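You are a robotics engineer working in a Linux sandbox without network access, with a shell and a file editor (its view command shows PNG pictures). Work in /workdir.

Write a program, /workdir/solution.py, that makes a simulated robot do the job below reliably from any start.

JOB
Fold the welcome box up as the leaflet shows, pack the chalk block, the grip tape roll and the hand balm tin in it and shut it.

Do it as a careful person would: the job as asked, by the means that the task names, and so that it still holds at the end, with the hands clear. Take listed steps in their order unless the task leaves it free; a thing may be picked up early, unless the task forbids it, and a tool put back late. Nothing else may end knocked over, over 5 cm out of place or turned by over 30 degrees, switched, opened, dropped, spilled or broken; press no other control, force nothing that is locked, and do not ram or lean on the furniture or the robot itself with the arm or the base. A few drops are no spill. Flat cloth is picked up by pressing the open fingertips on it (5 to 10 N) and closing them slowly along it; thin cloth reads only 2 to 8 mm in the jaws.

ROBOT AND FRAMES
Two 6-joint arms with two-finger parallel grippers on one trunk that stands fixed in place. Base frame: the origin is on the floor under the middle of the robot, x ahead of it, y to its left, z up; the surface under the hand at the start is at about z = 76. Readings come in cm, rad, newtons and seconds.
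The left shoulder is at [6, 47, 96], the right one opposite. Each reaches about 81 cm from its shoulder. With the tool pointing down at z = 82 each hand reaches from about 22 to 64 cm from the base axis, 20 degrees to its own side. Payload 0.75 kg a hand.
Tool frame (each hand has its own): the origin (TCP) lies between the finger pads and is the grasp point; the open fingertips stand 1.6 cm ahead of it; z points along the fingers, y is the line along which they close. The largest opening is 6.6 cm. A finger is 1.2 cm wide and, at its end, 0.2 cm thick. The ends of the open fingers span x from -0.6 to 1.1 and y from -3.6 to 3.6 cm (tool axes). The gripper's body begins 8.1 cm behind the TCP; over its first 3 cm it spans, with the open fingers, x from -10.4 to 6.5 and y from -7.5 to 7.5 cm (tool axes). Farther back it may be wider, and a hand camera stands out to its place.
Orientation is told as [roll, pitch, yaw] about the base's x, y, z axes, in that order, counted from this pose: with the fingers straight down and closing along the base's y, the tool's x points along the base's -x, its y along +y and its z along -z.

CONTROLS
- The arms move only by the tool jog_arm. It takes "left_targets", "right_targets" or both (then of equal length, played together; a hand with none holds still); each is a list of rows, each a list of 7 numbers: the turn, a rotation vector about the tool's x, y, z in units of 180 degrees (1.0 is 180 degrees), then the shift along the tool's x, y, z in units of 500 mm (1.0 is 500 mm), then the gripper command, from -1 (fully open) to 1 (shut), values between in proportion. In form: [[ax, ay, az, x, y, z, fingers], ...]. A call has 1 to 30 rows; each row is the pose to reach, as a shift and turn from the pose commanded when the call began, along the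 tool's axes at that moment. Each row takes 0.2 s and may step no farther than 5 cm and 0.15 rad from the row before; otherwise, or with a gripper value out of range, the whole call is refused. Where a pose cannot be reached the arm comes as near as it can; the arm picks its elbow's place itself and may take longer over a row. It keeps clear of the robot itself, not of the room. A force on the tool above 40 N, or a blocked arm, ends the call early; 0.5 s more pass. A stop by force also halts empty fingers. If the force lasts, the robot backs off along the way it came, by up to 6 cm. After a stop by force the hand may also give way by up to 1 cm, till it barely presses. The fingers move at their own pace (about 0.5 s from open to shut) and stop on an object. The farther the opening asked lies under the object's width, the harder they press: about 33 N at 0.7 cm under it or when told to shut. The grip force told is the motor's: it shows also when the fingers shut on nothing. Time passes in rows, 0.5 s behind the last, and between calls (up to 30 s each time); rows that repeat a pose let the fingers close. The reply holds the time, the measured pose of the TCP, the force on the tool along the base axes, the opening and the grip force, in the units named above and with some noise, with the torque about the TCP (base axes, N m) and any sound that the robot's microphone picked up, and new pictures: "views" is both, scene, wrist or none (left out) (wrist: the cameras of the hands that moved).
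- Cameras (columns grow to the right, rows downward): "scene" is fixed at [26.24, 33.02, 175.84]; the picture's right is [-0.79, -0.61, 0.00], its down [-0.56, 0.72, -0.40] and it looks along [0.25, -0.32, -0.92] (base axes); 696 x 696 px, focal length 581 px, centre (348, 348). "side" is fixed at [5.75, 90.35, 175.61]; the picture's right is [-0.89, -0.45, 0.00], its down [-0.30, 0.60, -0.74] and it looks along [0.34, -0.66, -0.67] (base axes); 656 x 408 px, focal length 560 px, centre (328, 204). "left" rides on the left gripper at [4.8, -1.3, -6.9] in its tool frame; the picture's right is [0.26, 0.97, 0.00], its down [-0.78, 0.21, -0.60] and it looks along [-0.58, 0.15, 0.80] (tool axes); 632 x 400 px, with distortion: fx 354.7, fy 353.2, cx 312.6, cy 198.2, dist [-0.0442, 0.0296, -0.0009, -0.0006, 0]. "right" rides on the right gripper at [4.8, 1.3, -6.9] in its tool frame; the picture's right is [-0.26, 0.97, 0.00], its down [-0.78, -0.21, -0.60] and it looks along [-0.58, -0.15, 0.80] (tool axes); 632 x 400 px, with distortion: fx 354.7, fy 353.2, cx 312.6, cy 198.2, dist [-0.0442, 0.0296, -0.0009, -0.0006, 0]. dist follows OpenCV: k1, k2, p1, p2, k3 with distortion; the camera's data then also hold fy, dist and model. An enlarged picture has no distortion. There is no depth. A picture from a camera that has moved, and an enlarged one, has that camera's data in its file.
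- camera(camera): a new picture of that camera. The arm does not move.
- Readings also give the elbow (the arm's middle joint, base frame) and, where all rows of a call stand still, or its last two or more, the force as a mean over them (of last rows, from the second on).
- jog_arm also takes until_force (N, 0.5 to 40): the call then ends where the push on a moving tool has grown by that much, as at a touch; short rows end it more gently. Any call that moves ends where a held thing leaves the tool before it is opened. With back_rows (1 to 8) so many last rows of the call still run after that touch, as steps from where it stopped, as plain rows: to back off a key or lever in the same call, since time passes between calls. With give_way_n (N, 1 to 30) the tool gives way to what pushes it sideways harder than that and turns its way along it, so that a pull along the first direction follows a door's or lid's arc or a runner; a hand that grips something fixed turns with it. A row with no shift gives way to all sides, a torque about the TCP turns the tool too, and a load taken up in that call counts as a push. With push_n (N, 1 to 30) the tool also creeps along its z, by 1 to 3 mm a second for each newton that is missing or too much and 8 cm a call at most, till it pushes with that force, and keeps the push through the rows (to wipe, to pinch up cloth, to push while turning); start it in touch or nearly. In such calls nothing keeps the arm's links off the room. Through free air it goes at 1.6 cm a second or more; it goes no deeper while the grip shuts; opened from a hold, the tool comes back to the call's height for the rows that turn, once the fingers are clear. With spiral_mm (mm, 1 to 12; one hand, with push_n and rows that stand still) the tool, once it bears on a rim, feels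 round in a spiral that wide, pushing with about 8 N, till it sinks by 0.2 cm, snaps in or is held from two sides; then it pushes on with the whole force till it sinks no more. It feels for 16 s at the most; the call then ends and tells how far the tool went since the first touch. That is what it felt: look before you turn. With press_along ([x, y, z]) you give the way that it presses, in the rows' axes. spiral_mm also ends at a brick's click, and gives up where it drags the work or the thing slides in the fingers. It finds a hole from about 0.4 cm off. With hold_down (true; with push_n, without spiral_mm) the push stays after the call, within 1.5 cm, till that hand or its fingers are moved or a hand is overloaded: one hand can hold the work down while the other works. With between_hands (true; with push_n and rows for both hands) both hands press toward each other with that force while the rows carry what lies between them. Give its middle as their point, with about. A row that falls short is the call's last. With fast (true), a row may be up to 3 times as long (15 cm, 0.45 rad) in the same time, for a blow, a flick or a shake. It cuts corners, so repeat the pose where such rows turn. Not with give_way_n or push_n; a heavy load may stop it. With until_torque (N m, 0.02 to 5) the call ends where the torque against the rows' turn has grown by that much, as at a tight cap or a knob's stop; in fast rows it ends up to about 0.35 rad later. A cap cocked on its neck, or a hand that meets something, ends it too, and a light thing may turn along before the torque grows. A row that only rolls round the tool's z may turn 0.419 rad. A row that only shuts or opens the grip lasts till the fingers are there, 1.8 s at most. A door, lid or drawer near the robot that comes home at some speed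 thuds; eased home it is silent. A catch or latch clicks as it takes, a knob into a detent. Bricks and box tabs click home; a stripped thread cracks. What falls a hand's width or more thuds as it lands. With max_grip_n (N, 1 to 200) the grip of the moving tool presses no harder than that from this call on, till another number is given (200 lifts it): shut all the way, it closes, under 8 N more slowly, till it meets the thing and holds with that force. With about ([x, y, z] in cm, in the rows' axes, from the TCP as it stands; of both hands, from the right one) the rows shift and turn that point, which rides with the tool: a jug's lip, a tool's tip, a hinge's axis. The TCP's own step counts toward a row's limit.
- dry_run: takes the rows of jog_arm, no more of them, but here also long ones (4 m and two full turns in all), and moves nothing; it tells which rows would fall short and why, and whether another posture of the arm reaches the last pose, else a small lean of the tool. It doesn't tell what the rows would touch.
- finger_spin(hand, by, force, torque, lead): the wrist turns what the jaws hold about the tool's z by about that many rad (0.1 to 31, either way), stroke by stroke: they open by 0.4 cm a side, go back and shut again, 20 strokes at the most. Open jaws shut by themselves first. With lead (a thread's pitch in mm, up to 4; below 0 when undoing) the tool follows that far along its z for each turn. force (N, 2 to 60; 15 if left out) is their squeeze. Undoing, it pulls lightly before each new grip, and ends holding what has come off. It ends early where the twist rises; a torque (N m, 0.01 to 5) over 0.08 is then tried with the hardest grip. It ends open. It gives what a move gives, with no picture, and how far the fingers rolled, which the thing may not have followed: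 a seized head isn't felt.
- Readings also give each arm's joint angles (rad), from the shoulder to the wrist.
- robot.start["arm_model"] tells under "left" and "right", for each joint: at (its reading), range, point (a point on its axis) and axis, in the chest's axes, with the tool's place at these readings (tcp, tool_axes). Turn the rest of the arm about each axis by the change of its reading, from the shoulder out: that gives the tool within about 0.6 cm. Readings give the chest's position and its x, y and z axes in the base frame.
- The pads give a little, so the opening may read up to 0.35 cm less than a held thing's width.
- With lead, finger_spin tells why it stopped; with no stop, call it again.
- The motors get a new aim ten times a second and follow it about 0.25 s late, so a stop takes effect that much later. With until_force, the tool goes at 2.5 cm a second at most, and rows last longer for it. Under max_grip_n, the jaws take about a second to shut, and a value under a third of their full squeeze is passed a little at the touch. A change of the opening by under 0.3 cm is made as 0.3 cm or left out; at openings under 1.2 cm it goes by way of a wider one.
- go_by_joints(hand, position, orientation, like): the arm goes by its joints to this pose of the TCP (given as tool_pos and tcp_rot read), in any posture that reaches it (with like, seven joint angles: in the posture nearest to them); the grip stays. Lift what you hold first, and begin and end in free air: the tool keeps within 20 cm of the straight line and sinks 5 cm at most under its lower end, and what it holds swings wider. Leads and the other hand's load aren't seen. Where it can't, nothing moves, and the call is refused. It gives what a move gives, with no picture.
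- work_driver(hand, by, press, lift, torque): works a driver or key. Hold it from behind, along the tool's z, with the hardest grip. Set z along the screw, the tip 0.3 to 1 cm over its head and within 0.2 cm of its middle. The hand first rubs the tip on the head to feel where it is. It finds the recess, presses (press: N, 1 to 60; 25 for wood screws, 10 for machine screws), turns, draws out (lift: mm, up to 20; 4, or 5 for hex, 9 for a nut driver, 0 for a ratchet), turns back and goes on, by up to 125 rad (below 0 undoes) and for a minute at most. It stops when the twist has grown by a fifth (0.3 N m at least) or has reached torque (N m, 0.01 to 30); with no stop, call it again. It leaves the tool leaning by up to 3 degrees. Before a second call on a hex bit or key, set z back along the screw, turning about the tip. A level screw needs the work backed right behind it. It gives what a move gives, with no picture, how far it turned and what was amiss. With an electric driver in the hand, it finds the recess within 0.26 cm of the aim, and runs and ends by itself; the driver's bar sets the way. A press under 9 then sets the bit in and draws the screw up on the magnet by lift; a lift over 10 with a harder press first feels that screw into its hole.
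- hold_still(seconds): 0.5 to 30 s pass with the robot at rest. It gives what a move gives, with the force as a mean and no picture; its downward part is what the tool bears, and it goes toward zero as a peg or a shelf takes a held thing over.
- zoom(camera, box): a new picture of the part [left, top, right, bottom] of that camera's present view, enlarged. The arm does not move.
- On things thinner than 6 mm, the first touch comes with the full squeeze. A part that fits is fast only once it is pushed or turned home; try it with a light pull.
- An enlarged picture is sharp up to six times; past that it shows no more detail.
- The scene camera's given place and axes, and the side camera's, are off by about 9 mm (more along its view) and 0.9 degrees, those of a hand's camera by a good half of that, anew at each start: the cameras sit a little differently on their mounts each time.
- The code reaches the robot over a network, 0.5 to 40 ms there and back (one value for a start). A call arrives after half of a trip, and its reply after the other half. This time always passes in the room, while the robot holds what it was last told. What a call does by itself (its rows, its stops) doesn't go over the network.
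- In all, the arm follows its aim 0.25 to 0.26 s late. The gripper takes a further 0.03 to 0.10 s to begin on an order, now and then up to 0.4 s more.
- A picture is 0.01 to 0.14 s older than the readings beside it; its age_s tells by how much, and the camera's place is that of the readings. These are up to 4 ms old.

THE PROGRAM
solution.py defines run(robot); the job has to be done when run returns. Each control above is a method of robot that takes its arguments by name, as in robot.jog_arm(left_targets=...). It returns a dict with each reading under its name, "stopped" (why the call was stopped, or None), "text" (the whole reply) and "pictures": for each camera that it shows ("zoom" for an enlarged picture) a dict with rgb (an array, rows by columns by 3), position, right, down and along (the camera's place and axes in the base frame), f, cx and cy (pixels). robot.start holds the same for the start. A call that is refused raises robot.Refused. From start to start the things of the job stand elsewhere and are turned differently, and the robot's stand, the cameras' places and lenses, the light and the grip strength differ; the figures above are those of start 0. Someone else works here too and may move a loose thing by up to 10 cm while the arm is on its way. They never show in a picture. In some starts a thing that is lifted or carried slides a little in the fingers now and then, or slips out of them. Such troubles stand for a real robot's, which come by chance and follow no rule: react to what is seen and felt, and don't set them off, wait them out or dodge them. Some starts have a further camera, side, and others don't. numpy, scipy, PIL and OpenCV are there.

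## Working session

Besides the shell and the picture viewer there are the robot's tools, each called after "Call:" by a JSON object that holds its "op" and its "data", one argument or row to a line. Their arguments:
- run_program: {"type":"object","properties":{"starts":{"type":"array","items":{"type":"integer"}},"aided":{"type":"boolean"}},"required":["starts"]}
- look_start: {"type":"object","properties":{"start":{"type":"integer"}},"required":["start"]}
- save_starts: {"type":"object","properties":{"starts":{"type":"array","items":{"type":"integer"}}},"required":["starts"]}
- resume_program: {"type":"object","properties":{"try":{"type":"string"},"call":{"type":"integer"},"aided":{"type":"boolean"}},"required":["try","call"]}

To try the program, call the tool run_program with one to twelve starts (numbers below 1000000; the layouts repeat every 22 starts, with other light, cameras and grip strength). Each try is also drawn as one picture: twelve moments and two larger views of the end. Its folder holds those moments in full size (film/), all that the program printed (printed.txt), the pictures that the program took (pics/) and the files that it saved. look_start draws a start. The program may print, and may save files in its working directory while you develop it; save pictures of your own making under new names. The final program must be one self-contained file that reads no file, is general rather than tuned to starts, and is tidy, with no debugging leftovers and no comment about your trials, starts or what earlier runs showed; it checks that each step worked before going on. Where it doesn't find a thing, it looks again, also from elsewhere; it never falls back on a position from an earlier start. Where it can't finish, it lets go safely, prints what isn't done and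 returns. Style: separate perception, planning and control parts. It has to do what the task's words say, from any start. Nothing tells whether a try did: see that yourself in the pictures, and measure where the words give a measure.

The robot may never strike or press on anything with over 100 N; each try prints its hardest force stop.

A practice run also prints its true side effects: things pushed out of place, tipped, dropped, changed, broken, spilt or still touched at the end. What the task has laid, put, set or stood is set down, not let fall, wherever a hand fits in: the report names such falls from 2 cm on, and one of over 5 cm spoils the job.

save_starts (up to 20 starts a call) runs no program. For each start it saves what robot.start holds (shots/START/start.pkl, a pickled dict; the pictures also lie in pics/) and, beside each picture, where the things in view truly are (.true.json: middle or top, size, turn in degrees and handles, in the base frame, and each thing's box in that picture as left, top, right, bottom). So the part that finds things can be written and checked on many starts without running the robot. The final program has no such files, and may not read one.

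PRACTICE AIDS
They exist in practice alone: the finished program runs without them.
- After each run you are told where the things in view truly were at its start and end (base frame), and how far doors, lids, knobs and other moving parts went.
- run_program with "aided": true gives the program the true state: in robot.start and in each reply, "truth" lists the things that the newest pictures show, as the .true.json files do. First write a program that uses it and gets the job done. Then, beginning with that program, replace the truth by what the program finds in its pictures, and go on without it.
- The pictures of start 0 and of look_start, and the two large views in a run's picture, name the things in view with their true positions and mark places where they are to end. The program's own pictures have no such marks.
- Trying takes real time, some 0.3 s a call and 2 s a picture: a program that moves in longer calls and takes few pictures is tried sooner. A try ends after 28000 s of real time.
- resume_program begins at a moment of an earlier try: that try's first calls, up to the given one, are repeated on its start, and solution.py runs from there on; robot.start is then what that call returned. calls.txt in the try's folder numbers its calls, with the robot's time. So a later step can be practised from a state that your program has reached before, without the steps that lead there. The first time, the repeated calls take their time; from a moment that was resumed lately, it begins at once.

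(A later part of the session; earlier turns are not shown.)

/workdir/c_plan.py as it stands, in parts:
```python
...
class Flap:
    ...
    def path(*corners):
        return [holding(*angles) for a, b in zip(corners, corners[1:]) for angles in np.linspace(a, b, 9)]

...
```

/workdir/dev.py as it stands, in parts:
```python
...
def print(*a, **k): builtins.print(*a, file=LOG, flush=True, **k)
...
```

Call:
{"op": "run_program", "data": {
  "starts": [78,79,80,81,82,83,84,85,86,87,88,89]
}}

```text
start 78: the program ran to its end; ended at 1527 s after 587 calls; force stops 2, the hardest at 40 N; side effects: none; picture: runs/088_start78/film.png
truly, at the start (base frame, cm): welcome box middle [48.8, 24.9, 76.1], turned -34.0 degrees; chalk block middle [35.2, 2.5, 78.3], turned -78.0 degrees; welcome box inside top [48.9, 25.0, 76.3], turned -34.0 degrees; grip tape roll middle [36.5, -6.4, 78.1], turned -82.0 degrees; hand balm tin middle [37.8, -15.3, 78.1], turned -82.0 degrees; goods board middle [36.5, -6.4, 76.4], turned -82.0 degrees; welcome box left side middle [39.9, 31.0, 76.1], turned to 0.0 degrees (shut 90.0, open 0.0); welcome box left back ear middle [45.1, 38.6, 76.1], turned to 0.0 degrees (shut 90.0, open 0.0); welcome box back wall middle [54.1, 32.6, 76.1], turned to -0.0 degrees (shut 90.0, open 0.0); welcome box left front ear middle [34.5, 23.1, 76.1], turned to -0.0 degrees (shut 90.0, open 0.0); welcome box front wall middle [43.5, 17.2, 76.1], turned to -0.0 degrees (shut 90.0, open 0.0); welcome box wall top middle [42.1, 15.1, 76.1], turned to 0.0 degrees (shut 90.0, open 0.0); welcome box inner wall middle [40.8, 13.1, 76.1], turned to 0.0 degrees (shut 90.0, open 0.0); welcome box left lid wing middle [51.1, 45.6, 76.1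], turned to 0.0 degrees (shut 90.0, open 0.0); welcome box right side middle [57.7, 18.8, 76.1], turned to -0.0 degrees (shut 90.0, open 0.0); welcome box lid middle [59.0, 39.8, 76.1], turned to -0.0 degrees (shut 90.0, open 0.0)
truly, at the end (base frame, cm): welcome box middle [40.4, 19.3, 76.1], turned -12.0 degrees; chalk block middle [40.8, 22.3, 77.7], turned -12.0 degrees; welcome box inside top [40.4, 19.5, 76.3], turned -12.0 degrees; grip tape roll middle [44.2, 17.3, 77.5], turned -34.0 degrees; hand balm tin middle [35.2, 19.3, 77.5], turned -47.0 degrees; teal t-shirt middle [39.8, -48.6, 79.0], its own corners (two of the hem, then the upper outer ends) [[32.1, -46.5, 76.2], [38.7, -51.4, 76.5], [38.6, -57.1, 76.1], [34.3, -39.6, 76.1]], the middle of its top edge [49.7, -51.0, 76.9], 18% lying open
truly, parts that move: welcome box left side turns from 90 (shut) to 0 (open) degrees: 0 at the start, 0 to 141.8 on the way, 89.3 at the end; welcome box left back ear turns from 90 (shut) to 0 (open) degrees: 0 at the start, -16.5 to 140.3 on the way, 89.5 at the end; welcome box back wall turns from 90 (shut) to 0 (open) degrees: -0 at the start, -0.6 to 90.6 on the way, 89.7 at the end; welcome box left front ear turns from 90 (shut) to 0 (open) degrees: -0 at the start, -16.5 to 130 on the way, 89.5 at the end; welcome box front wall turns from 90 (shut) to 0 (open) degrees: -0 at the start, -0.2 to 89.9 on the way, 89.3 at the end; welcome box wall top turns from 90 (shut) to 0 (open) degrees: 0 at the start, 0 to 158.6 on the way, 84.7 at the end; welcome box inner wall turns from 90 (shut) to 0 (open) degrees: 0 at the start, -1.2 to 107.2 on the way, 94.3 at the end; welcome box left lid wing turns from 90 (shut) to 0 (open) degrees: 0 at the start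, 0 to 146.8 on the way, 87.4 at the end

start 79: the program ran to its end; ended at 1437 s after 554 calls; force stops 1, the hardest at 40 N; side effects: none; picture: runs/088_start79/film.png
truly, at the start (base frame, cm): welcome box middle [49.8, 17.1, 76.1], turned -2.0 degrees; chalk block middle [27.3, -16.8, 78.3], turned 82.0 degrees; welcome box inside top [49.8, 17.3, 76.3], turned -2.0 degrees; grip tape roll middle [29.2, -8.0, 78.1], turned 78.0 degrees; hand balm tin middle [31.1, 0.8, 78.1], turned 78.0 degrees; goods board middle [29.2, -8.0, 76.4], turned 78.0 degrees; welcome box left side middle [39.0, 17.5, 76.1], turned to 0.0 degrees (shut 90.0, open 0.0); welcome box left front ear middle [38.7, 7.9, 76.1], turned to -0.0 degrees (shut 90.0, open 0.0); welcome box left back ear middle [39.3, 26.7, 76.1], turned to 0.0 degrees (shut 90.0, open 0.0); welcome box inner wall middle [49.3, 2.9, 76.1], turned to 0.0 degrees (shut 90.0, open 0.0); welcome box front wall middle [49.5, 7.8, 76.1], turned to -0.0 degrees (shut 90.0, open 0.0); welcome box left lid wing middle [40.5, 35.8, 76.1], turned to 0.0 degrees (shut 90.0, open 0.0); welcome box wall top middle [49.4, 5.3, 76.1], turned to 0.0 degrees (shut 90.0, open 0.0); welcome box back wall middle [50.1, 26.4, 76.1], turned to -0.0 degrees (shut 90.0, open 0.0); table box left latch middle [58.7, -22.7, 87.9], turned to 148.0 degrees (shut 0.0, open 150.0); welcome box lid middle [50.3, 35.2, 76.1], turned to -0.0 degrees (shut 90.0, open 0.0)
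truly, at the end (base frame, cm): welcome box middle [40.8, 20.0, 76.1], turned -10.0 degrees; chalk block middle [41.1, 23.1, 77.7], turned 80.0 degrees; welcome box inside top [40.8, 20.2, 76.3], turned -10.0 degrees; grip tape roll middle [44.9, 18.0, 77.5], turned 133.0 degrees; hand balm tin middle [35.8, 19.6, 77.5], turned 128.0 degrees; teal t-shirt middle [34.8, -53.6, 79.0], its own corners (two of the hem, then the upper outer ends) [[27.1, -51.5, 76.2], [33.7, -56.4, 76.5], [33.6, -62.1, 76.1], [29.3, -44.6, 76.1]], the middle of its top edge [44.7, -56.0, 76.9], 18% lying open; kitchen scale middle [58.0, -71.0, 76.9], turned -90.0 degrees
truly, parts that move: welcome box left side turns from 90 (shut) to 0 (open) degrees: 0 at the start, 0 to 139.4 on the way, 89.7 at the end; welcome box left front ear turns from 90 (shut) to 0 (open) degrees: -0 at the start, -10.6 to 135.6 on the way, 89.5 at the end; welcome box left back ear turns from 90 (shut) to 0 (open) degrees: 0 at the start, -10.6 to 148.3 on the way, 89.4 at the end; welcome box inner wall turns from 90 (shut) to 0 (open) degrees: 0 at the start, -0.1 to 106.9 on the way, 87.5 at the end; welcome box front wall turns from 90 (shut) to 0 (open) degrees: -0 at the start, -0.2 to 90.9 on the way, 89.3 at the end; welcome box left lid wing turns from 90 (shut) to 0 (open) degrees: 0 at the start, 0 to 152.1 on the way, 89.5 at the end; welcome box wall top turns from 90 (shut) to 0 (open) degrees: 0 at the start, 0 to 157.8 on the way, 91.5 at the end; welcome box back wall turns from 90 (shut) to 0 (open) degrees: -0 at the start, -0.7 to 90.6 on the way, 87.2 at the end

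start 80: the program ran to its end; ended at 1644 s after 639 calls; force stops 2, the hardest at 40 N; side effects: none; picture: runs/088_start80/film.png
truly, at the start (base frame, cm): welcome box middle [43.1, 10.0, 76.1], turned 15.0 degrees; chalk block middle [31.9, -15.8, 78.3], turned 9.0 degrees; welcome box inside top [43.0, 10.1, 76.3], turned 15.0 degrees; grip tape roll middle [40.8, -15.1, 78.1], turned 5.0 degrees; hand balm tin middle [49.8, -14.3, 78.1], turned 5.0 degrees; goods board middle [40.8, -15.1, 76.4], turned 5.0 degrees; welcome box left back ear middle [30.3, 16.2, 76.1], turned to 0.0 degrees (shut 90.0, open 0.0); welcome box left side middle [32.6, 7.2, 76.1], turned to -0.0 degrees (shut 90.0, open 0.0); table box left latch middle [58.7, -32.7, 87.9], turned to 148.0 degrees (shut 0.0, open 150.0); welcome box back wall middle [40.7, 19.0, 76.1], turned to -0.0 degrees (shut 90.0, open 0.0); welcome box left lid wing middle [28.9, 25.3, 76.1], turned to 0.0 degrees (shut 90.0, open 0.0); welcome box lid middle [38.4, 27.5, 76.1], turned to -0.0 degrees (shut 90.0, open 0.0); welcome box left front ear middle [35.1, -2.0, 76.1], turned to -0.0 degrees (shut 90.0, open 0.0); welcome box inner wall middle [46.7, -3.8, 76.1], turned to 0.0 degrees (shut 90.0, open 0.0); welcome box front wall middle [45.5, 1.0, 76.1], turned to -0.0 degrees (shut 90.0, open 0.0); welcome box right back ear middle [51.1, 21.7, 76.1], turned to 0.0 degrees (shut 90.0, open 0.0)
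truly, at the end (base frame, cm): welcome box middle [41.2, 19.5, 76.2], turned -12.0 degrees; chalk block middle [41.7, 22.4, 77.7], turned 79.0 degrees; welcome box inside top [41.3, 19.7, 76.3], turned -12.0 degrees; grip tape roll middle [45.2, 17.5, 77.6], turned 41.0 degrees; hand balm tin middle [36.2, 19.2, 77.5], turned 42.0 degrees; teal t-shirt middle [34.8, -63.6, 79.0], its own corners (two of the hem, then the upper outer ends) [[27.1, -61.5, 76.2], [33.7, -66.4, 76.5], [33.6, -72.1, 76.1], [29.3, -54.6, 76.1]], the middle of its top edge [44.7, -66.0, 76.9], 18% lying open; kitchen scale middle [58.0, -81.0, 76.9], turned -90.0 degrees
truly, parts that move: welcome box left back ear turns from 90 (shut) to 0 (open) degrees: 0 at the start, -12.6 to 143.8 on the way, 89.3 at the end; welcome box left side turns from 90 (shut) to 0 (open) degrees: -0 at the start, -0 to 140.4 on the way, 89.8 at the end; table box left latch turns from 0 (shut) to 150 (open) degrees: 148 at the start, 148 to 148 on the way, 148 at the end; welcome box back wall turns from 90 (shut) to 0 (open) degrees: -0 at the start, -1.5 to 90.6 on the way, 87.2 at the end; welcome box left lid wing turns from 90 (shut) to 0 (open) degrees: 0 at the start, 0 to 152 on the way, 89.3 at the end; welcome box lid turns from 90 (shut) to 0 (open) degrees: -0 at the start, -0.6 to 95.6 on the way, 95.6 at the end; welcome box left front ear turns from 90 (shut) to 0 (open) degrees: -0 at the start, -12.6 to 130.1 on the way, 89.5 at the end; welcome box inner wall turns from 90 (shut) to 0 (open) degrees: 0 at the start, -0.7 to 106.6 on the way, 84 at the end

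start 81: the program ran to its end; ended at 1993 s after 765 calls; force stops 6, the hardest at 40 N; side effects: none; picture: runs/088_start81/film.png
truly, at the start (base frame, cm): welcome box middle [48.0, 20.6, 76.1], turned -19.0 degrees; chalk block middle [42.1, -17.3, 78.3], turned 49.0 degrees; welcome box inside top [48.0, 20.8, 76.3], turned -19.0 degrees; grip tape roll middle [48.5, -10.9, 78.1], turned 45.0 degrees; hand balm tin middle [54.9, -4.6, 78.1], turned 45.0 degrees; welcome box back wall middle [51.1, 29.4, 76.1], turned to -0.0 degrees (shut 90.0, open 0.0); welcome box left back ear middle [40.9, 33.0, 76.1], turned to 0.0 degrees (shut 90.0, open 0.0); welcome box left side middle [37.8, 24.2, 76.1], turned to 0.0 degrees (shut 90.0, open 0.0); welcome box lid middle [54.0, 37.7, 76.1], turned to -0.0 degrees (shut 90.0, open 0.0); welcome box left lid wing middle [44.9, 41.3, 76.1], turned to 0.0 degrees (shut 90.0, open 0.0); welcome box right back ear middle [61.3, 25.8, 76.1], turned to 0.0 degrees (shut 90.0, open 0.0); goods board middle [48.5, -10.9, 76.4], turned 45.0 degrees; welcome box front wall middle [44.9, 11.8, 76.1], turned to -0.0 degrees (shut 90.0, open 0.0); welcome box right side middle [58.2, 17.0, 76.1], turned to 0.0 degrees (shut 90.0, open 0.0); welcome box left front ear middle [34.6, 15.2, 76.1], turned to -0.0 degrees (shut 90.0, open 0.0); welcome box wall top middle [44.0, 9.5, 76.1], turned to 0.0 degrees (shut 90.0, open 0.0)
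truly, at the end (base frame, cm): welcome box middle [40.7, 19.5, 76.2], turned -9.0 degrees; chalk block middle [40.9, 22.6, 77.7], turned 80.0 degrees; welcome box inside top [40.7, 19.7, 76.3], turned -9.0 degrees; grip tape roll middle [44.9, 17.7, 77.6], turned 85.0 degrees; hand balm tin middle [35.8, 19.3, 77.5], turned 85.0 degrees; teal t-shirt middle [39.8, -58.6, 79.0], its own corners (two of the hem, then the upper outer ends) [[32.1, -56.5, 76.2], [38.7, -61.4, 76.5], [38.6, -67.1, 76.1], [34.3, -49.6, 76.1]], the middle of its top edge [49.7, -61.0, 76.9], 18% lying open
truly, parts that move: welcome box back wall turns from 90 (shut) to 0 (open) degrees: -0 at the start, -0.9 to 90.6 on the way, 87.2 at the end; welcome box left back ear turns from 90 (shut) to 0 (open) degrees: 0 at the start, -12.2 to 140.3 on the way, 89.3 at the end; welcome box left side turns from 90 (shut) to 0 (open) degrees: 0 at the start, 0 to 140.2 on the way, 89.8 at the end; welcome box lid turns from 90 (shut) to 0 (open) degrees: -0 at the start, -0.3 to 95.6 on the way, 95.6 at the end; welcome box left lid wing turns from 90 (shut) to 0 (open) degrees: 0 at the start, 0 to 152.3 on the way, 87.6 at the end; welcome box right back ear turns from 90 (shut) to 0 (open) degrees: 0 at the start, -10.6 to 145.7 on the way, 89.3 at the end; welcome box front wall turns from 90 (shut) to 0 (open) degrees: -0 at the start, -0.3 to 90 on the way, 89.3 at the end; welcome box right side turns from 90 (shut) to 0 (open) degrees: 0 at the start, 0 to 139.4 on the way, 89.8 at the end

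start 82: the program ran to its end; ended at 1484 s after 563 calls; force stops 1, the hardest at 40 N; side effects: none; picture: runs/088_start82/film.png
truly, at the start (base frame, cm): welcome box middle [43.0, 14.1, 76.1], turned -8.0 degrees; chalk block middle [55.3, -6.1, 78.3], turned -159.0 degrees; welcome box inside top [43.0, 14.3, 76.3], turned -8.0 degrees; grip tape roll middle [46.7, -8.7, 78.1], turned -163.0 degrees; hand balm tin middle [38.1, -11.2, 78.1], turned -163.0 degrees; welcome box left front ear middle [31.0, 6.1, 76.1], turned to -0.0 degrees (shut 90.0, open 0.0); welcome box left side middle [32.3, 15.6, 76.1], turned to 0.0 degrees (shut 90.0, open 0.0); goods board middle [46.7, -8.7, 76.4], turned -163.0 degrees; table box left latch middle [58.7, -22.7, 87.9], turned to 148.0 degrees (shut 0.0, open 150.0); welcome box inner wall middle [41.1, 0.0, 76.1], turned to 0.0 degrees (shut 90.0, open 0.0); welcome box wall top middle [41.4, 2.4, 76.1], turned to 0.0 degrees (shut 90.0, open 0.0); welcome box front wall middle [41.7, 4.8, 76.1], turned to -0.0 degrees (shut 90.0, open 0.0); welcome box left back ear middle [33.6, 24.7, 76.1], turned to 0.0 degrees (shut 90.0, open 0.0); welcome box back wall middle [44.2, 23.3, 76.1], turned to -0.0 degrees (shut 90.0, open 0.0); welcome box right front ear middle [52.4, 3.2, 76.1], turned to -0.0 degrees (shut 90.0, open 0.0); welcome box left lid wing middle [35.8, 33.6, 76.1], turned to 0.0 degrees (shut 90.0, open 0.0)
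truly, at the end (base frame, cm): welcome box middle [41.3, 19.6, 76.1], turned -10.0 degrees; chalk block middle [41.7, 22.5, 77.7], turned -101.0 degrees; welcome box inside top [41.3, 19.8, 76.3], turned -10.0 degrees; grip tape roll middle [45.4, 17.5, 77.5], turned -127.0 degrees; hand balm tin middle [36.4, 19.0, 77.5], turned -114.0 degrees; teal t-shirt middle [34.8, -53.6, 79.0], its own corners (two of the hem, then the upper outer ends) [[27.1, -51.5, 76.2], [33.7, -56.4, 76.5], [33.6, -62.1, 76.1], [29.3, -44.6, 76.1]], the middle of its top edge [44.7, -56.0, 76.9], 18% lying open; kitchen scale tare button middle [49.4, -76.5, 77.9], slid to -0.0 (shut 0.0, open 0.2); table box right latch middle [59.3, -57.4, 87.9], turned to 148.0 degrees (shut 0.0, open 150.0); kitchen scale middle [58.0, -71.0, 76.9], turned -90.0 degrees
truly, parts that move: welcome box left front ear turns from 90 (shut) to 0 (open) degrees: -0 at the start, -1.2 to 141.1 on the way, 89.5 at the end; welcome box left side turns from 90 (shut) to 0 (open) degrees: 0 at the start, 0 to 134.8 on the way, 89.7 at the end; table box left latch turns from 0 (shut) to 150 (open) degrees: 148 at the start, 148 to 148 on the way, 148 at the end; welcome box inner wall turns from 90 (shut) to 0 (open) degrees: 0 at the start, -1.1 to 107.9 on the way, 86.2 at the end; welcome box wall top turns from 90 (shut) to 0 (open) degrees: 0 at the start, 0 to 158 on the way, 92.8 at the end; welcome box front wall turns from 90 (shut) to 0 (open) degrees: -0 at the start, -0.3 to 89.9 on the way, 89.3 at the end; welcome box left back ear turns from 90 (shut) to 0 (open) degrees: 0 at the start, -1.2 to 143.7 on the way, 89.3 at the end; welcome box back wall turns from 90 (shut) to 0 (open) degrees: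 -0 at the start, -0.9 to 90.6 on the way, 87.2 at the end

start 83: the program ran to its end; ended at 1637 s after 635 calls; force stops 1, the hardest at 40 N; side effects: none; picture: runs/088_start83/film.png
truly, at the start (base frame, cm): welcome box middle [43.9, 15.6, 76.1], turned -34.0 degrees; chalk block middle [49.5, -14.4, 78.3], turned 177.0 degrees; welcome box inside top [44.0, 15.7, 76.3], turned -34.0 degrees; grip tape roll middle [40.6, -13.3, 78.1], turned 173.0 degrees; hand balm tin middle [31.7, -12.2, 78.1], turned 173.0 degrees; goods board middle [40.6, -13.3, 76.4], turned 173.0 degrees; welcome box left front ear middle [29.6, 13.8, 76.1], turned to -0.0 degrees (shut 90.0, open 0.0); welcome box front wall middle [38.7, 7.9, 76.1], turned to -0.0 degrees (shut 90.0, open 0.0); welcome box left side middle [35.0, 21.7, 76.1], turned to 0.0 degrees (shut 90.0, open 0.0); welcome box wall top middle [37.3, 5.8, 76.1], turned to 0.0 degrees (shut 90.0, open 0.0); welcome box inner wall middle [35.9, 3.8, 76.1], turned to 0.0 degrees (shut 90.0, open 0.0); welcome box right front ear middle [47.5, 1.6, 76.1], turned to -0.0 degrees (shut 90.0, open 0.0); welcome box left back ear middle [40.2, 29.3, 76.1], turned to 0.0 degrees (shut 90.0, open 0.0); welcome box back wall middle [49.2, 23.3, 76.1], turned to -0.0 degrees (shut 90.0, open 0.0); table box left latch middle [58.7, -32.7, 87.9], turned to 148.0 degrees (shut 0.0, open 150.0); welcome box right side middle [52.8, 9.5, 76.1], turned to -0.0 degrees (shut 90.0, open 0.0)
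truly, at the end (base frame, cm): welcome box middle [41.0, 20.0, 76.1], turned -10.0 degrees; chalk block middle [41.4, 23.2, 77.7], turned -99.0 degrees; welcome box inside top [41.0, 20.2, 76.3], turned -10.0 degrees; grip tape roll middle [45.3, 18.1, 77.5], turned -151.0 degrees; hand balm tin middle [36.1, 19.7, 77.5], turned -160.0 degrees; teal t-shirt middle [34.8, -63.5, 79.0], its own corners (two of the hem, then the upper outer ends) [[27.1, -61.5, 76.2], [33.7, -66.4, 76.5], [33.6, -72.1, 76.1], [29.3, -54.6, 76.1]], the middle of its top edge [44.7, -66.0, 76.9], 18% lying open; table box right latch middle [59.3, -67.3, 87.9], turned to 148.0 degrees (shut 0.0, open 150.0); kitchen scale tare button middle [49.4, -86.5, 77.9], slid to -0.0 (shut 0.0, open 0.2); kitchen scale middle [58.0, -81.0, 76.9], turned -90.0 degrees
truly, parts that move: welcome box left front ear turns from 90 (shut) to 0 (open) degrees: -0 at the start, -11.1 to 130.5 on the way, 89.5 at the end; welcome box front wall turns from 90 (shut) to 0 (open) degrees: -0 at the start, -0.3 to 89.8 on the way, 89.3 at the end; welcome box left side turns from 90 (shut) to 0 (open) degrees: 0 at the start, 0 to 139.7 on the way, 89.7 at the end; welcome box wall top turns from 90 (shut) to 0 (open) degrees: 0 at the start, -0.2 to 158.1 on the way, 92.1 at the end; welcome box inner wall turns from 90 (shut) to 0 (open) degrees: 0 at the start, -1 to 107.3 on the way, 87.3 at the end; welcome box right front ear turns from 90 (shut) to 0 (open) degrees: -0 at the start, -4.5 to 132.2 on the way, 89.5 at the end; welcome box left back ear turns from 90 (shut) to 0 (open) degrees: 0 at the start, -11.1 to 139.9 on the way, 89.3 at the end; welcome box back wall turns from 90 (shut) to 0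 (open) degrees: -0 at the start, -0.9 to 90.6 on the way, 87.3 at the end

start 84: the program ran to its end; ended at 1601 s after 602 calls; force stops 2, the hardest at 40 N; side effects: none; picture: runs/088_start84/film.png
truly, at the start (base frame, cm): welcome box middle [44.4, 18.2, 76.1], turned -51.0 degrees; chalk block middle [50.7, -10.5, 78.3], turned -164.0 degrees; welcome box inside top [44.6, 18.4, 76.3], turned -51.0 degrees; grip tape roll middle [41.9, -12.4, 78.1], turned -168.0 degrees; hand balm tin middle [33.1, -14.3, 78.1], turned -168.0 degrees; goods board middle [41.9, -12.4, 76.4], turned -168.0 degrees; welcome box left front ear middle [30.2, 20.6, 76.1], turned to -0.0 degrees (shut 90.0, open 0.0); welcome box wall top middle [35.3, 10.8, 76.1], turned to 0.0 degrees (shut 90.0, open 0.0); welcome box front wall middle [37.2, 12.3, 76.1], turned to -0.0 degrees (shut 90.0, open 0.0); welcome box inner wall middle [33.4, 9.2, 76.1], turned to 0.0 degrees (shut 90.0, open 0.0); welcome box left side middle [37.6, 26.6, 76.1], turned to -0.0 degrees (shut 90.0, open 0.0); welcome box right front ear middle [43.9, 3.9, 76.1], turned to 0.0 degrees (shut 90.0, open 0.0); welcome box left back ear middle [44.8, 32.5, 76.1], turned to 0.0 degrees (shut 90.0, open 0.0); table box left latch middle [58.7, -22.7, 87.9], turned to 148.0 degrees (shut 0.0, open 150.0); welcome box right side middle [51.3, 9.9, 76.1], turned to 0.0 degrees (shut 90.0, open 0.0); welcome box back wall middle [51.6, 24.1, 76.1], turned to -0.0 degrees (shut 90.0, open 0.0)
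truly, at the end (base frame, cm): welcome box middle [41.0, 19.7, 76.1], turned -12.0 degrees; chalk block middle [41.2, 22.7, 77.7], turned -101.0 degrees; welcome box inside top [41.0, 19.8, 76.3], turned -12.0 degrees; grip tape roll middle [44.8, 17.6, 77.5], turned -133.0 degrees; hand balm tin middle [35.7, 19.4, 77.5], turned -113.0 degrees; teal t-shirt middle [34.8, -53.6, 79.0], its own corners (two of the hem, then the upper outer ends) [[27.1, -51.5, 76.2], [33.7, -56.4, 76.5], [33.6, -62.1, 76.1], [29.3, -44.6, 76.1]], the middle of its top edge [44.7, -56.0, 76.9], 18% lying open; kitchen scale tare button middle [49.4, -76.5, 77.9], slid to -0.0 (shut 0.0, open 0.2); table box right latch middle [59.3, -57.4, 87.9], turned to 148.0 degrees (shut 0.0, open 150.0); kitchen scale middle [58.0, -71.0, 76.9], turned -90.0 degrees
truly, parts that move: welcome box left front ear turns from 90 (shut) to 0 (open) degrees: -0 at the start, -10.8 to 140.9 on the way, 89.5 at the end; welcome box wall top turns from 90 (shut) to 0 (open) degrees: 0 at the start, 0 to 158.6 on the way, 91.9 at the end; welcome box front wall turns from 90 (shut) to 0 (open) degrees: -0 at the start, -0.2 to 91.7 on the way, 89.3 at the end; welcome box inner wall turns from 90 (shut) to 0 (open) degrees: 0 at the start, -1.1 to 108.8 on the way, 87.2 at the end; welcome box left side turns from 90 (shut) to 0 (open) degrees: -0 at the start, -0 to 139.5 on the way, 89.6 at the end; welcome box right front ear turns from 90 (shut) to 0 (open) degrees: 0 at the start, -8 to 130.7 on the way, 89.5 at the end; welcome box left back ear turns from 90 (shut) to 0 (open) degrees: 0 at the start, -10.8 to 141 on the way, 89.3 at the end; table box left latch turns from 0 (shut) to 150 (open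) degrees: 148 at the start, 148 to 148 on the way, 148 at the end

start 85: the program ran to its end; ended at 1553 s after 603 calls; force stops 2, the hardest at 40 N; side effects: none; picture: runs/088_start85/film.png
truly, at the start (base frame, cm): welcome box middle [41.3, 20.6, 76.1], turned 33.0 degrees; chalk block middle [31.5, -7.4, 78.3], turned 12.0 degrees; welcome box inside top [41.2, 20.7, 76.3], turned 33.0 degrees; grip tape roll middle [40.4, -6.1, 78.1], turned 8.0 degrees; hand balm tin middle [49.3, -4.7, 78.1], turned 8.0 degrees; welcome box back wall middle [36.2, 28.4, 76.1], turned to -0.0 degrees (shut 90.0, open 0.0); welcome box right side middle [50.4, 26.4, 76.1], turned to 0.0 degrees (shut 90.0, open 0.0); welcome box right back ear middle [45.3, 34.2, 76.1], turned to 0.0 degrees (shut 90.0, open 0.0); welcome box front wall middle [46.4, 12.7, 76.1], turned to -0.0 degrees (shut 90.0, open 0.0); welcome box right front ear middle [55.5, 18.4, 76.1], turned to -0.0 degrees (shut 90.0, open 0.0); welcome box lid middle [31.5, 35.8, 76.1], turned to -0.0 degrees (shut 90.0, open 0.0); welcome box left side middle [32.2, 14.7, 76.1], turned to 0.0 degrees (shut 90.0, open 0.0); welcome box right lid wing middle [39.6, 41.4, 76.1], turned to 0.0 degrees (shut 90.0, open 0.0); welcome box wall top middle [47.7, 10.6, 76.1], turned to 0.0 degrees (shut 90.0, open 0.0); welcome box left back ear middle [27.2, 22.5, 76.1], turned to 0.0 degrees (shut 90.0, open 0.0); welcome box inner wall middle [49.0, 8.6, 76.1], turned to 0.0 degrees (shut 90.0, open 0.0)
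truly, at the end (base frame, cm): welcome box middle [41.6, 18.9, 76.1], turned -11.0 degrees; chalk block middle [42.1, 21.9, 77.7], turned 80.0 degrees; welcome box inside top [41.6, 19.1, 76.3], turned -11.0 degrees; grip tape roll middle [45.6, 16.9, 77.5], turned 55.0 degrees; hand balm tin middle [36.7, 18.9, 77.5], turned 48.0 degrees; kitchen scale tare button middle [49.4, -71.5, 77.9], slid to -0.0 (shut 0.0, open 0.2); teal t-shirt middle [34.8, -48.5, 79.0], its own corners (two of the hem, then the upper outer ends) [[27.1, -46.5, 76.2], [33.7, -51.4, 76.5], [33.6, -57.1, 76.1], [29.3, -39.6, 76.1]], the middle of its top edge [44.7, -51.0, 76.9], 18% lying open; table box right latch middle [59.3, -52.3, 87.9], turned to 148.0 degrees (shut 0.0, open 150.0); kitchen scale middle [58.0, -66.0, 76.9], turned -90.0 degrees
truly, parts that move: welcome box back wall turns from 90 (shut) to 0 (open) degrees: -0 at the start, -1 to 90.6 on the way, 87.2 at the end; welcome box right side turns from 90 (shut) to 0 (open) degrees: 0 at the start, 0 to 139 on the way, 89.7 at the end; welcome box right back ear turns from 90 (shut) to 0 (open) degrees: 0 at the start, -9.7 to 144.9 on the way, 89.3 at the end; welcome box front wall turns from 90 (shut) to 0 (open) degrees: -0 at the start, -0.2 to 89.8 on the way, 89.4 at the end; welcome box right front ear turns from 90 (shut) to 0 (open) degrees: -0 at the start, -9.7 to 128 on the way, 89.5 at the end; welcome box lid turns from 90 (shut) to 0 (open) degrees: -0 at the start, -1.7 to 95.6 on the way, 95.6 at the end; welcome box left side turns from 90 (shut) to 0 (open) degrees: 0 at the start, 0 to 138.5 on the way, 89.7 at the end; welcome box right lid wing turns from 90 (shut) to 0 (open) degrees: 0 at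 the start, 0 to 149.4 on the way, 87.9 at the end

start 86: the program ran to its end; ended at 1662 s after 638 calls; force stops 1, the hardest at 40 N; side effects: none; picture: runs/088_start86/film.png
truly, at the start (base frame, cm): welcome box middle [51.0, 20.0, 76.1], turned 30.0 degrees; chalk block middle [59.3, -14.1, 78.3], turned -162.0 degrees; welcome box inside top [50.9, 20.1, 76.3], turned 30.0 degrees; grip tape roll middle [50.5, -16.2, 78.1], turned -166.0 degrees; hand balm tin middle [41.8, -18.3, 78.1], turned -166.0 degrees; welcome box left side middle [41.6, 14.6, 76.1], turned to -0.0 degrees (shut 90.0, open 0.0); welcome box left back ear middle [37.1, 22.7, 76.1], turned to 0.0 degrees (shut 90.0, open 0.0); welcome box left front ear middle [46.4, 6.4, 76.1], turned to -0.0 degrees (shut 90.0, open 0.0); welcome box left lid wing middle [33.4, 31.1, 76.1], turned to 0.0 degrees (shut 90.0, open 0.0); welcome box back wall middle [46.4, 28.1, 76.1], turned to -0.0 degrees (shut 90.0, open 0.0); goods board middle [50.5, -16.2, 76.4], turned -166.0 degrees; welcome box front wall middle [55.7, 11.9, 76.1], turned to -0.0 degrees (shut 90.0, open 0.0); welcome box wall top middle [56.9, 9.7, 76.1], turned to 0.0 degrees (shut 90.0, open 0.0); welcome box lid middle [42.0, 35.7, 76.1], turned to -0.0 degrees (shut 90.0, open 0.0); welcome box inner wall middle [58.1, 7.6, 76.1], turned to 0.0 degrees (shut 90.0, open 0.0); table box left latch middle [63.7, -27.7, 87.9], turned to 148.0 degrees (shut 0.0, open 150.0)
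truly, at the end (base frame, cm): welcome box middle [41.4, 19.8, 76.1], turned -11.0 degrees; chalk block middle [41.7, 22.9, 77.7], turned -101.0 degrees; welcome box inside top [41.4, 20.0, 76.3], turned -11.0 degrees; grip tape roll middle [45.3, 17.9, 77.5], turned -123.0 degrees; hand balm tin middle [36.5, 19.7, 77.5], turned -127.0 degrees; teal t-shirt middle [39.8, -58.5, 79.0], its own corners (two of the hem, then the upper outer ends) [[32.1, -56.5, 76.2], [38.7, -61.4, 76.5], [38.6, -67.1, 76.1], [34.3, -49.6, 76.1]], the middle of its top edge [49.7, -61.0, 76.9], 18% lying open; table box right latch middle [64.3, -62.3, 87.9], turned to 148.0 degrees (shut 0.0, open 150.0)
truly, parts that move: welcome box left side turns from 90 (shut) to 0 (open) degrees: -0 at the start, -0 to 141.1 on the way, 89.5 at the end; welcome box left back ear turns from 90 (shut) to 0 (open) degrees: 0 at the start, -14.1 to 140.1 on the way, 89.3 at the end; welcome box left front ear turns from 90 (shut) to 0 (open) degrees: -0 at the start, -14.2 to 146.8 on the way, 89.5 at the end; welcome box left lid wing turns from 90 (shut) to 0 (open) degrees: 0 at the start, 0 to 153 on the way, 88.8 at the end; welcome box back wall turns from 90 (shut) to 0 (open) degrees: -0 at the start, -0.7 to 90.6 on the way, 87.2 at the end; welcome box front wall turns from 90 (shut) to 0 (open) degrees: -0 at the start, -0.3 to 89.9 on the way, 89.3 at the end; welcome box wall top turns from 90 (shut) to 0 (open) degrees: 0 at the start, 0 to 158.1 on the way, 91.8 at the end; welcome box lid turns from 90 (shut) to 0 (open) degrees: -0 at the start, -1.5 to 95.1 on the way, 95.1 at the end

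start 87: the program ran to its end; ended at 1492 s after 565 calls; force stops 0; side effects: none; picture: runs/088_start87/film.png
truly, at the start (base frame, cm): welcome box middle [43.2, 25.0, 76.1], turned -89.0 degrees; chalk block middle [46.6, -8.1, 78.3], turned -154.0 degrees; welcome box inside top [43.4, 25.0, 76.3], turned -89.0 degrees; grip tape roll middle [38.2, -11.5, 78.1], turned -158.0 degrees; hand balm tin middle [29.9, -14.9, 78.1], turned -158.0 degrees; goods board middle [38.2, -11.5, 76.4], turned -158.0 degrees; table box left latch middle [58.7, -22.7, 87.9], turned to 148.0 degrees (shut 0.0, open 150.0); welcome box front wall middle [33.9, 24.8, 76.1], turned to -0.0 degrees (shut 90.0, open 0.0); welcome box wall top middle [31.4, 24.8, 76.1], turned to 0.0 degrees (shut 90.0, open 0.0); welcome box inner wall middle [29.0, 24.7, 76.1], turned to 0.0 degrees (shut 90.0, open 0.0); welcome box right front ear middle [33.9, 14.0, 76.1], turned to -0.0 degrees (shut 90.0, open 0.0); welcome box right side middle [43.4, 14.2, 76.1], turned to 0.0 degrees (shut 90.0, open 0.0); welcome box left front ear middle [33.5, 35.6, 76.1], turned to -0.0 degrees (shut 90.0, open 0.0); welcome box left side middle [43.1, 35.8, 76.1], turned to -0.0 degrees (shut 90.0, open 0.0); welcome box back wall middle [52.6, 25.1, 76.1], turned to -0.0 degrees (shut 90.0, open 0.0); welcome box right back ear middle [52.7, 14.3, 76.1], turned to 0.0 degrees (shut 90.0, open 0.0)
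truly, at the end (base frame, cm): welcome box middle [40.7, 20.1, 76.1], turned -11.0 degrees; chalk block middle [40.7, 23.2, 77.7], turned -102.0 degrees; welcome box inside top [40.7, 20.2, 76.3], turned -11.0 degrees; grip tape roll middle [44.9, 18.0, 77.5], turned -104.0 degrees; hand balm tin middle [35.6, 19.6, 77.5], turned -97.0 degrees; teal t-shirt middle [34.8, -53.6, 79.0], its own corners (two of the hem, then the upper outer ends) [[27.1, -51.5, 76.2], [33.7, -56.4, 76.5], [33.6, -62.1, 76.1], [29.3, -44.6, 76.1]], the middle of its top edge [44.7, -56.0, 76.9], 18% lying open; kitchen scale middle [58.0, -71.0, 76.9], turned -90.0 degrees
truly, parts that move: table box left latch turns from 0 (shut) to 150 (open) degrees: 148 at the start, 148 to 148 on the way, 148 at the end; welcome box front wall turns from 90 (shut) to 0 (open) degrees: -0 at the start, -0.2 to 89.8 on the way, 89.4 at the end; welcome box wall top turns from 90 (shut) to 0 (open) degrees: 0 at the start, 0 to 158.4 on the way, 93.1 at the end; welcome box inner wall turns from 90 (shut) to 0 (open) degrees: 0 at the start, -1.1 to 106.7 on the way, 87.5 at the end; welcome box right front ear turns from 90 (shut) to 0 (open) degrees: -0 at the start, -9.5 to 130.1 on the way, 89.5 at the end; welcome box right side turns from 90 (shut) to 0 (open) degrees: 0 at the start, 0 to 138.9 on the way, 89.7 at the end; welcome box left front ear turns from 90 (shut) to 0 (open) degrees: -0 at the start, -8.5 to 140 on the way, 89.5 at the end; welcome box left side turns from 90 (shut) to 0 (open) degrees: -0 at the start, -0 to 138.5 on the way, 89.7 at the end

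start 88: the program ran to its end; ended at 2205 s after 857 calls; force stops 10, the hardest at 41 N; side effects: none; picture: runs/088_start88/film.png
truly, at the start (base frame, cm): welcome box middle [43.4, 12.1, 76.1], turned -54.0 degrees; chalk block middle [54.4, -19.2, 78.3], turned 165.0 degrees; welcome box inside top [43.6, 12.2, 76.3], turned -54.0 degrees; grip tape roll middle [45.9, -16.3, 78.1], turned 161.0 degrees; hand balm tin middle [37.3, -13.4, 78.1], turned 161.0 degrees; goods board middle [45.9, -16.3, 76.4], turned 161.0 degrees; welcome box right front ear middle [42.1, -2.3, 76.1], turned to -0.0 degrees (shut 90.0, open 0.0); welcome box inner wall middle [31.9, 3.6, 76.1], turned to 0.0 degrees (shut 90.0, open 0.0); welcome box wall top middle [33.9, 5.1, 76.1], turned to 0.0 degrees (shut 90.0, open 0.0); welcome box left front ear middle [29.4, 15.1, 76.1], turned to -0.0 degrees (shut 90.0, open 0.0); welcome box front wall middle [35.9, 6.5, 76.1], turned to -0.0 degrees (shut 90.0, open 0.0); table box left latch middle [58.7, -32.7, 87.9], turned to 148.0 degrees (shut 0.0, open 150.0); welcome box left side middle [37.0, 20.8, 76.1], turned to 0.0 degrees (shut 90.0, open 0.0); welcome box right side middle [49.8, 3.3, 76.1], turned to -0.0 degrees (shut 90.0, open 0.0); welcome box left back ear middle [44.5, 26.2, 76.1], turned to 0.0 degrees (shut 90.0, open 0.0); welcome box back wall middle [51.0, 17.6, 76.1], turned to -0.0 degrees (shut 90.0, open 0.0)
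truly, at the end (base frame, cm): welcome box middle [40.3, 19.6, 76.1], turned -12.0 degrees; chalk block middle [40.7, 22.7, 77.7], turned -101.0 degrees; welcome box inside top [40.3, 19.8, 76.3], turned -12.0 degrees; grip tape roll middle [44.3, 17.6, 77.5], turned -154.0 degrees; hand balm tin middle [35.4, 19.4, 77.5], turned -166.0 degrees; teal t-shirt middle [34.8, -63.6, 79.0], its own corners (two of the hem, then the upper outer ends) [[27.1, -61.5, 76.2], [33.7, -66.4, 76.5], [33.6, -72.1, 76.1], [29.3, -54.6, 76.1]], the middle of its top edge [44.7, -66.0, 76.9], 18% lying open; table box right latch middle [59.3, -67.4, 87.9], turned to 148.0 degrees (shut 0.0, open 150.0); kitchen scale tare button middle [49.4, -86.5, 77.9], slid to -0.0 (shut 0.0, open 0.2); kitchen scale middle [58.0, -81.0, 76.9], turned -90.0 degrees
truly, parts that move: welcome box right front ear turns from 90 (shut) to 0 (open) degrees: -0 at the start, -4.9 to 130 on the way, 89.5 at the end; welcome box inner wall turns from 90 (shut) to 0 (open) degrees: 0 at the start, -1.2 to 105.3 on the way, 87 at the end; welcome box wall top turns from 90 (shut) to 0 (open) degrees: 0 at the start, 0 to 158.6 on the way, 93.3 at the end; welcome box left front ear turns from 90 (shut) to 0 (open) degrees: -0 at the start, -6.7 to 135.4 on the way, 89.5 at the end; welcome box front wall turns from 90 (shut) to 0 (open) degrees: -0 at the start, -0.2 to 89.7 on the way, 89.4 at the end; table box left latch turns from 0 (shut) to 150 (open) degrees: 148 at the start, 148 to 148 on the way, 148 at the end; welcome box left side turns from 90 (shut) to 0 (open) degrees: 0 at the start, 0 to 139.3 on the way, 89.7 at the end; welcome box right side turns from 90 (shut) to 0 (open) degrees: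 -0 at the start, -0 to 137.6 on the way, 89.7 at the end

start 89: the program ran to its end; ended at 1444 s after 553 calls; force stops 2, the hardest at 40 N; side effects: none; picture: runs/088_start89/film.png
truly, at the start (base frame, cm): welcome box middle [50.7, 19.2, 76.1], turned -27.0 degrees; chalk block middle [34.6, -14.1, 78.3], turned -6.0 degrees; welcome box inside top [50.7, 19.3, 76.3], turned -27.0 degrees; grip tape roll middle [43.5, -15.7, 78.1], turned -10.0 degrees; hand balm tin middle [52.4, -17.3, 78.1], turned -10.0 degrees; goods board middle [43.5, -15.7, 76.4], turned -10.0 degrees; welcome box left front ear middle [36.7, 15.7, 76.1], turned to -0.0 degrees (shut 90.0, open 0.0); welcome box left side middle [41.1, 24.2, 76.1], turned to 0.0 degrees (shut 90.0, open 0.0); welcome box wall top middle [45.2, 8.7, 76.1], turned to 0.0 degrees (shut 90.0, open 0.0); welcome box inner wall middle [44.1, 6.5, 76.1], turned to 0.0 degrees (shut 90.0, open 0.0); welcome box front wall middle [46.4, 10.9, 76.1], turned to -0.0 degrees (shut 90.0, open 0.0); welcome box left back ear middle [45.3, 32.4, 76.1], turned to 0.0 degrees (shut 90.0, open 0.0); table box left latch middle [63.7, -27.7, 87.9], turned to 148.0 degrees (shut 0.0, open 150.0); welcome box right front ear middle [55.9, 5.8, 76.1], turned to -0.0 degrees (shut 90.0, open 0.0); welcome box back wall middle [54.9, 27.5, 76.1], turned to -0.0 degrees (shut 90.0, open 0.0); welcome box right side middle [60.3, 14.2, 76.1], turned to -0.0 degrees (shut 90.0, open 0.0)
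truly, at the end (base frame, cm): welcome box middle [41.5, 20.2, 76.2], turned -11.0 degrees; welcome box inside top [41.5, 20.3, 76.3], turned -11.0 degrees; grip tape roll middle [45.7, 18.2, 77.6], turned 29.0 degrees; hand balm tin middle [36.4, 20.1, 77.5], turned 36.0 degrees; teal t-shirt middle [39.8, -58.5, 79.0], its own corners (two of the hem, then the upper outer ends) [[32.1, -56.5, 76.2], [38.7, -61.4, 76.5], [38.6, -67.1, 76.1], [34.3, -49.6, 76.1]], the middle of its top edge [49.7, -61.0, 76.9], 18% lying open; kitchen scale tare button middle [54.4, -81.5, 77.9], slid to -0.0 (shut 0.0, open 0.2); table box right latch middle [64.3, -62.3, 87.9], turned to 148.0 degrees (shut 0.0, open 150.0)
truly, parts that move: welcome box left front ear turns from 90 (shut) to 0 (open) degrees: -0 at the start, -2.1 to 139.9 on the way, 89.5 at the end; welcome box left side turns from 90 (shut) to 0 (open) degrees: 0 at the start, 0 to 135.4 on the way, 89.8 at the end; welcome box wall top turns from 90 (shut) to 0 (open) degrees: 0 at the start, 0 to 157.3 on the way, 95.1 at the end; welcome box inner wall turns from 90 (shut) to 0 (open) degrees: 0 at the start, -0.3 to 105.9 on the way, 84 at the end; welcome box front wall turns from 90 (shut) to 0 (open) degrees: -0 at the start, -0.2 to 89.7 on the way, 89.3 at the end; welcome box left back ear turns from 90 (shut) to 0 (open) degrees: 0 at the start, -2.1 to 144.4 on the way, 89.3 at the end; table box left latch turns from 0 (shut) to 150 (open) degrees: 148 at the start, 148 to 148 on the way, 148 at the end; welcome box right front ear turns from 90 (shut) to 0 (open) degrees: -0 at the start, -10.3 to 128 on the way, 89.5 at the end
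```

```bash
cd /workdir; ls runs/088_start78 runs/088_start78/film; cat runs/088_start*/printed.txt | head; python3 -c "
from PIL import Image
print(Image.open('runs/088_start78/film.png').size)"
```

```text
runs/088_start78:
calls.txt
film
film.png
pics
printed.txt
solution.py

runs/088_start78/film:
00_0s.png
01_47s.png
02_87s.png
03_158s.png
04_255s.png
05_384s.png
06_543s.png
07_762s.png
08_939s.png
09_1162s.png
10_1318s.png
11_1527s.png
(1280, 1000)
```

View /workdir/runs/088_start78/film.png

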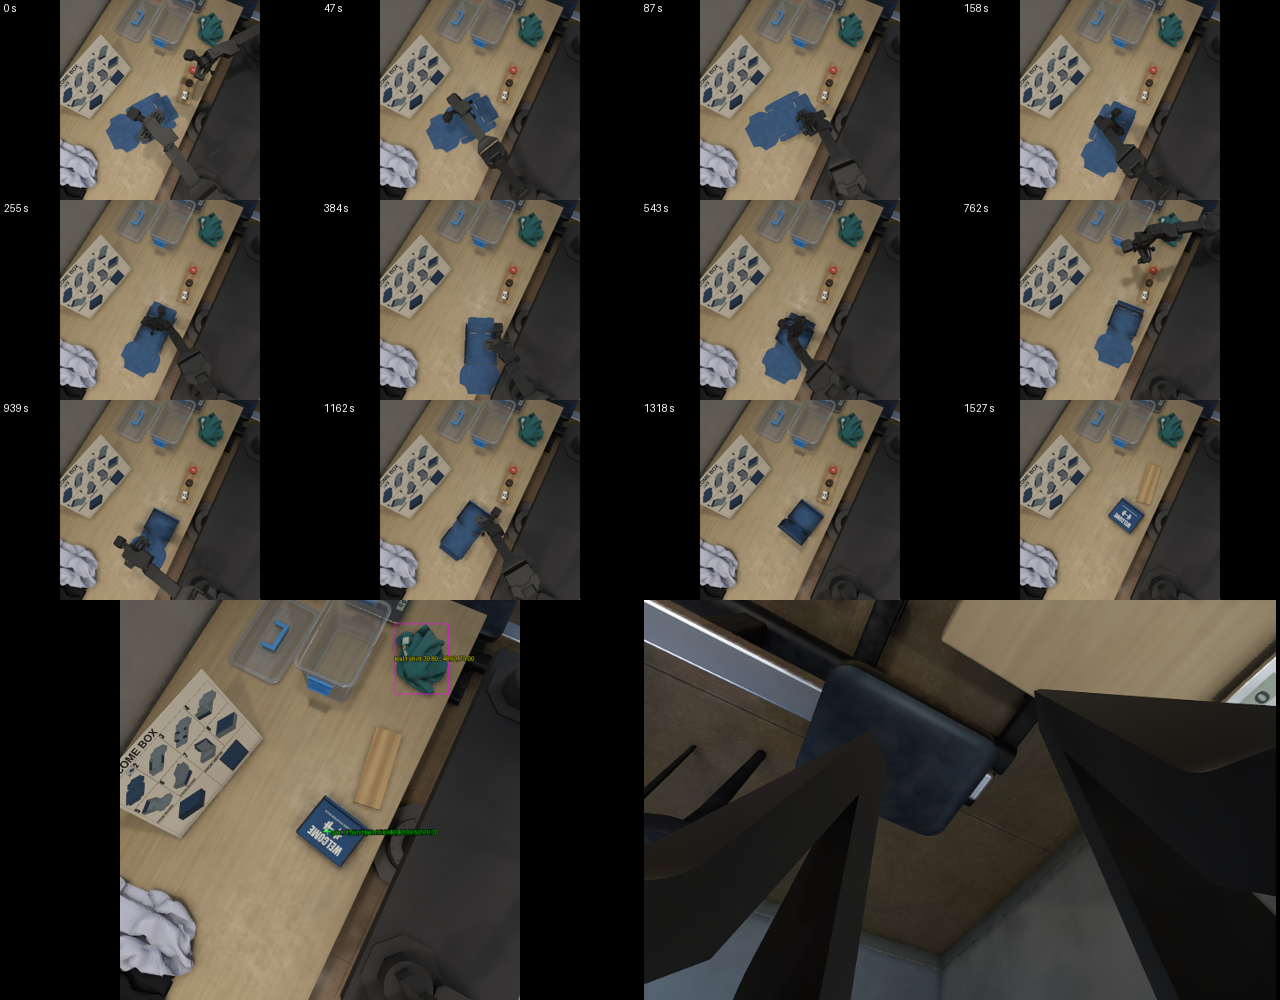

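```bash
cd /workdir && ls runs/088_start78/pics | tail -6; tail -5 runs/088_start78/calls.txt | cut -c1-200; python3 - <<'EOF'
import glob, cv2, numpy as np, os
def sheet(run, out):
    tiles=[]
    for d in sorted(glob.glob('runs/%s_start*'%run), key=lambda s:int(s.split('start')[1])):
        ps=sorted(glob.glob(d+'/pics/*left*.png')+glob.glob(d+'/pics/*left*.jpg'))
        im=cv2.resize(cv2.imread(ps[-1]),(474,300))
        im=np.clip(im.astype(float)*1.4,0,255).astype('u1')
        cv2.putText(im,d.split('_')[-1]+' '+os.path.basename(ps[-1]),(5,20),0,0.6,(0,255,255),2)
        tiles.append(im)
    while len(tiles)%3: tiles.append(np.zeros_like(tiles[0]))
    cv2.imwrite(out,np.vstack([np.hstack(tiles[i:i+3]) for i in range(0,len(tiles),3)]))
sheet('088','v/m.png')
EOF
```

```text
616_right.json
616_right.png
643_scene.json
643_scene.png
645_left.json
645_left.png
583 1514.2 s camera
584 1521.0 s jog_arm
585 1521.1 s camera
586 1524.3 s jog_arm
587 1526.8 s go_by_joints
```

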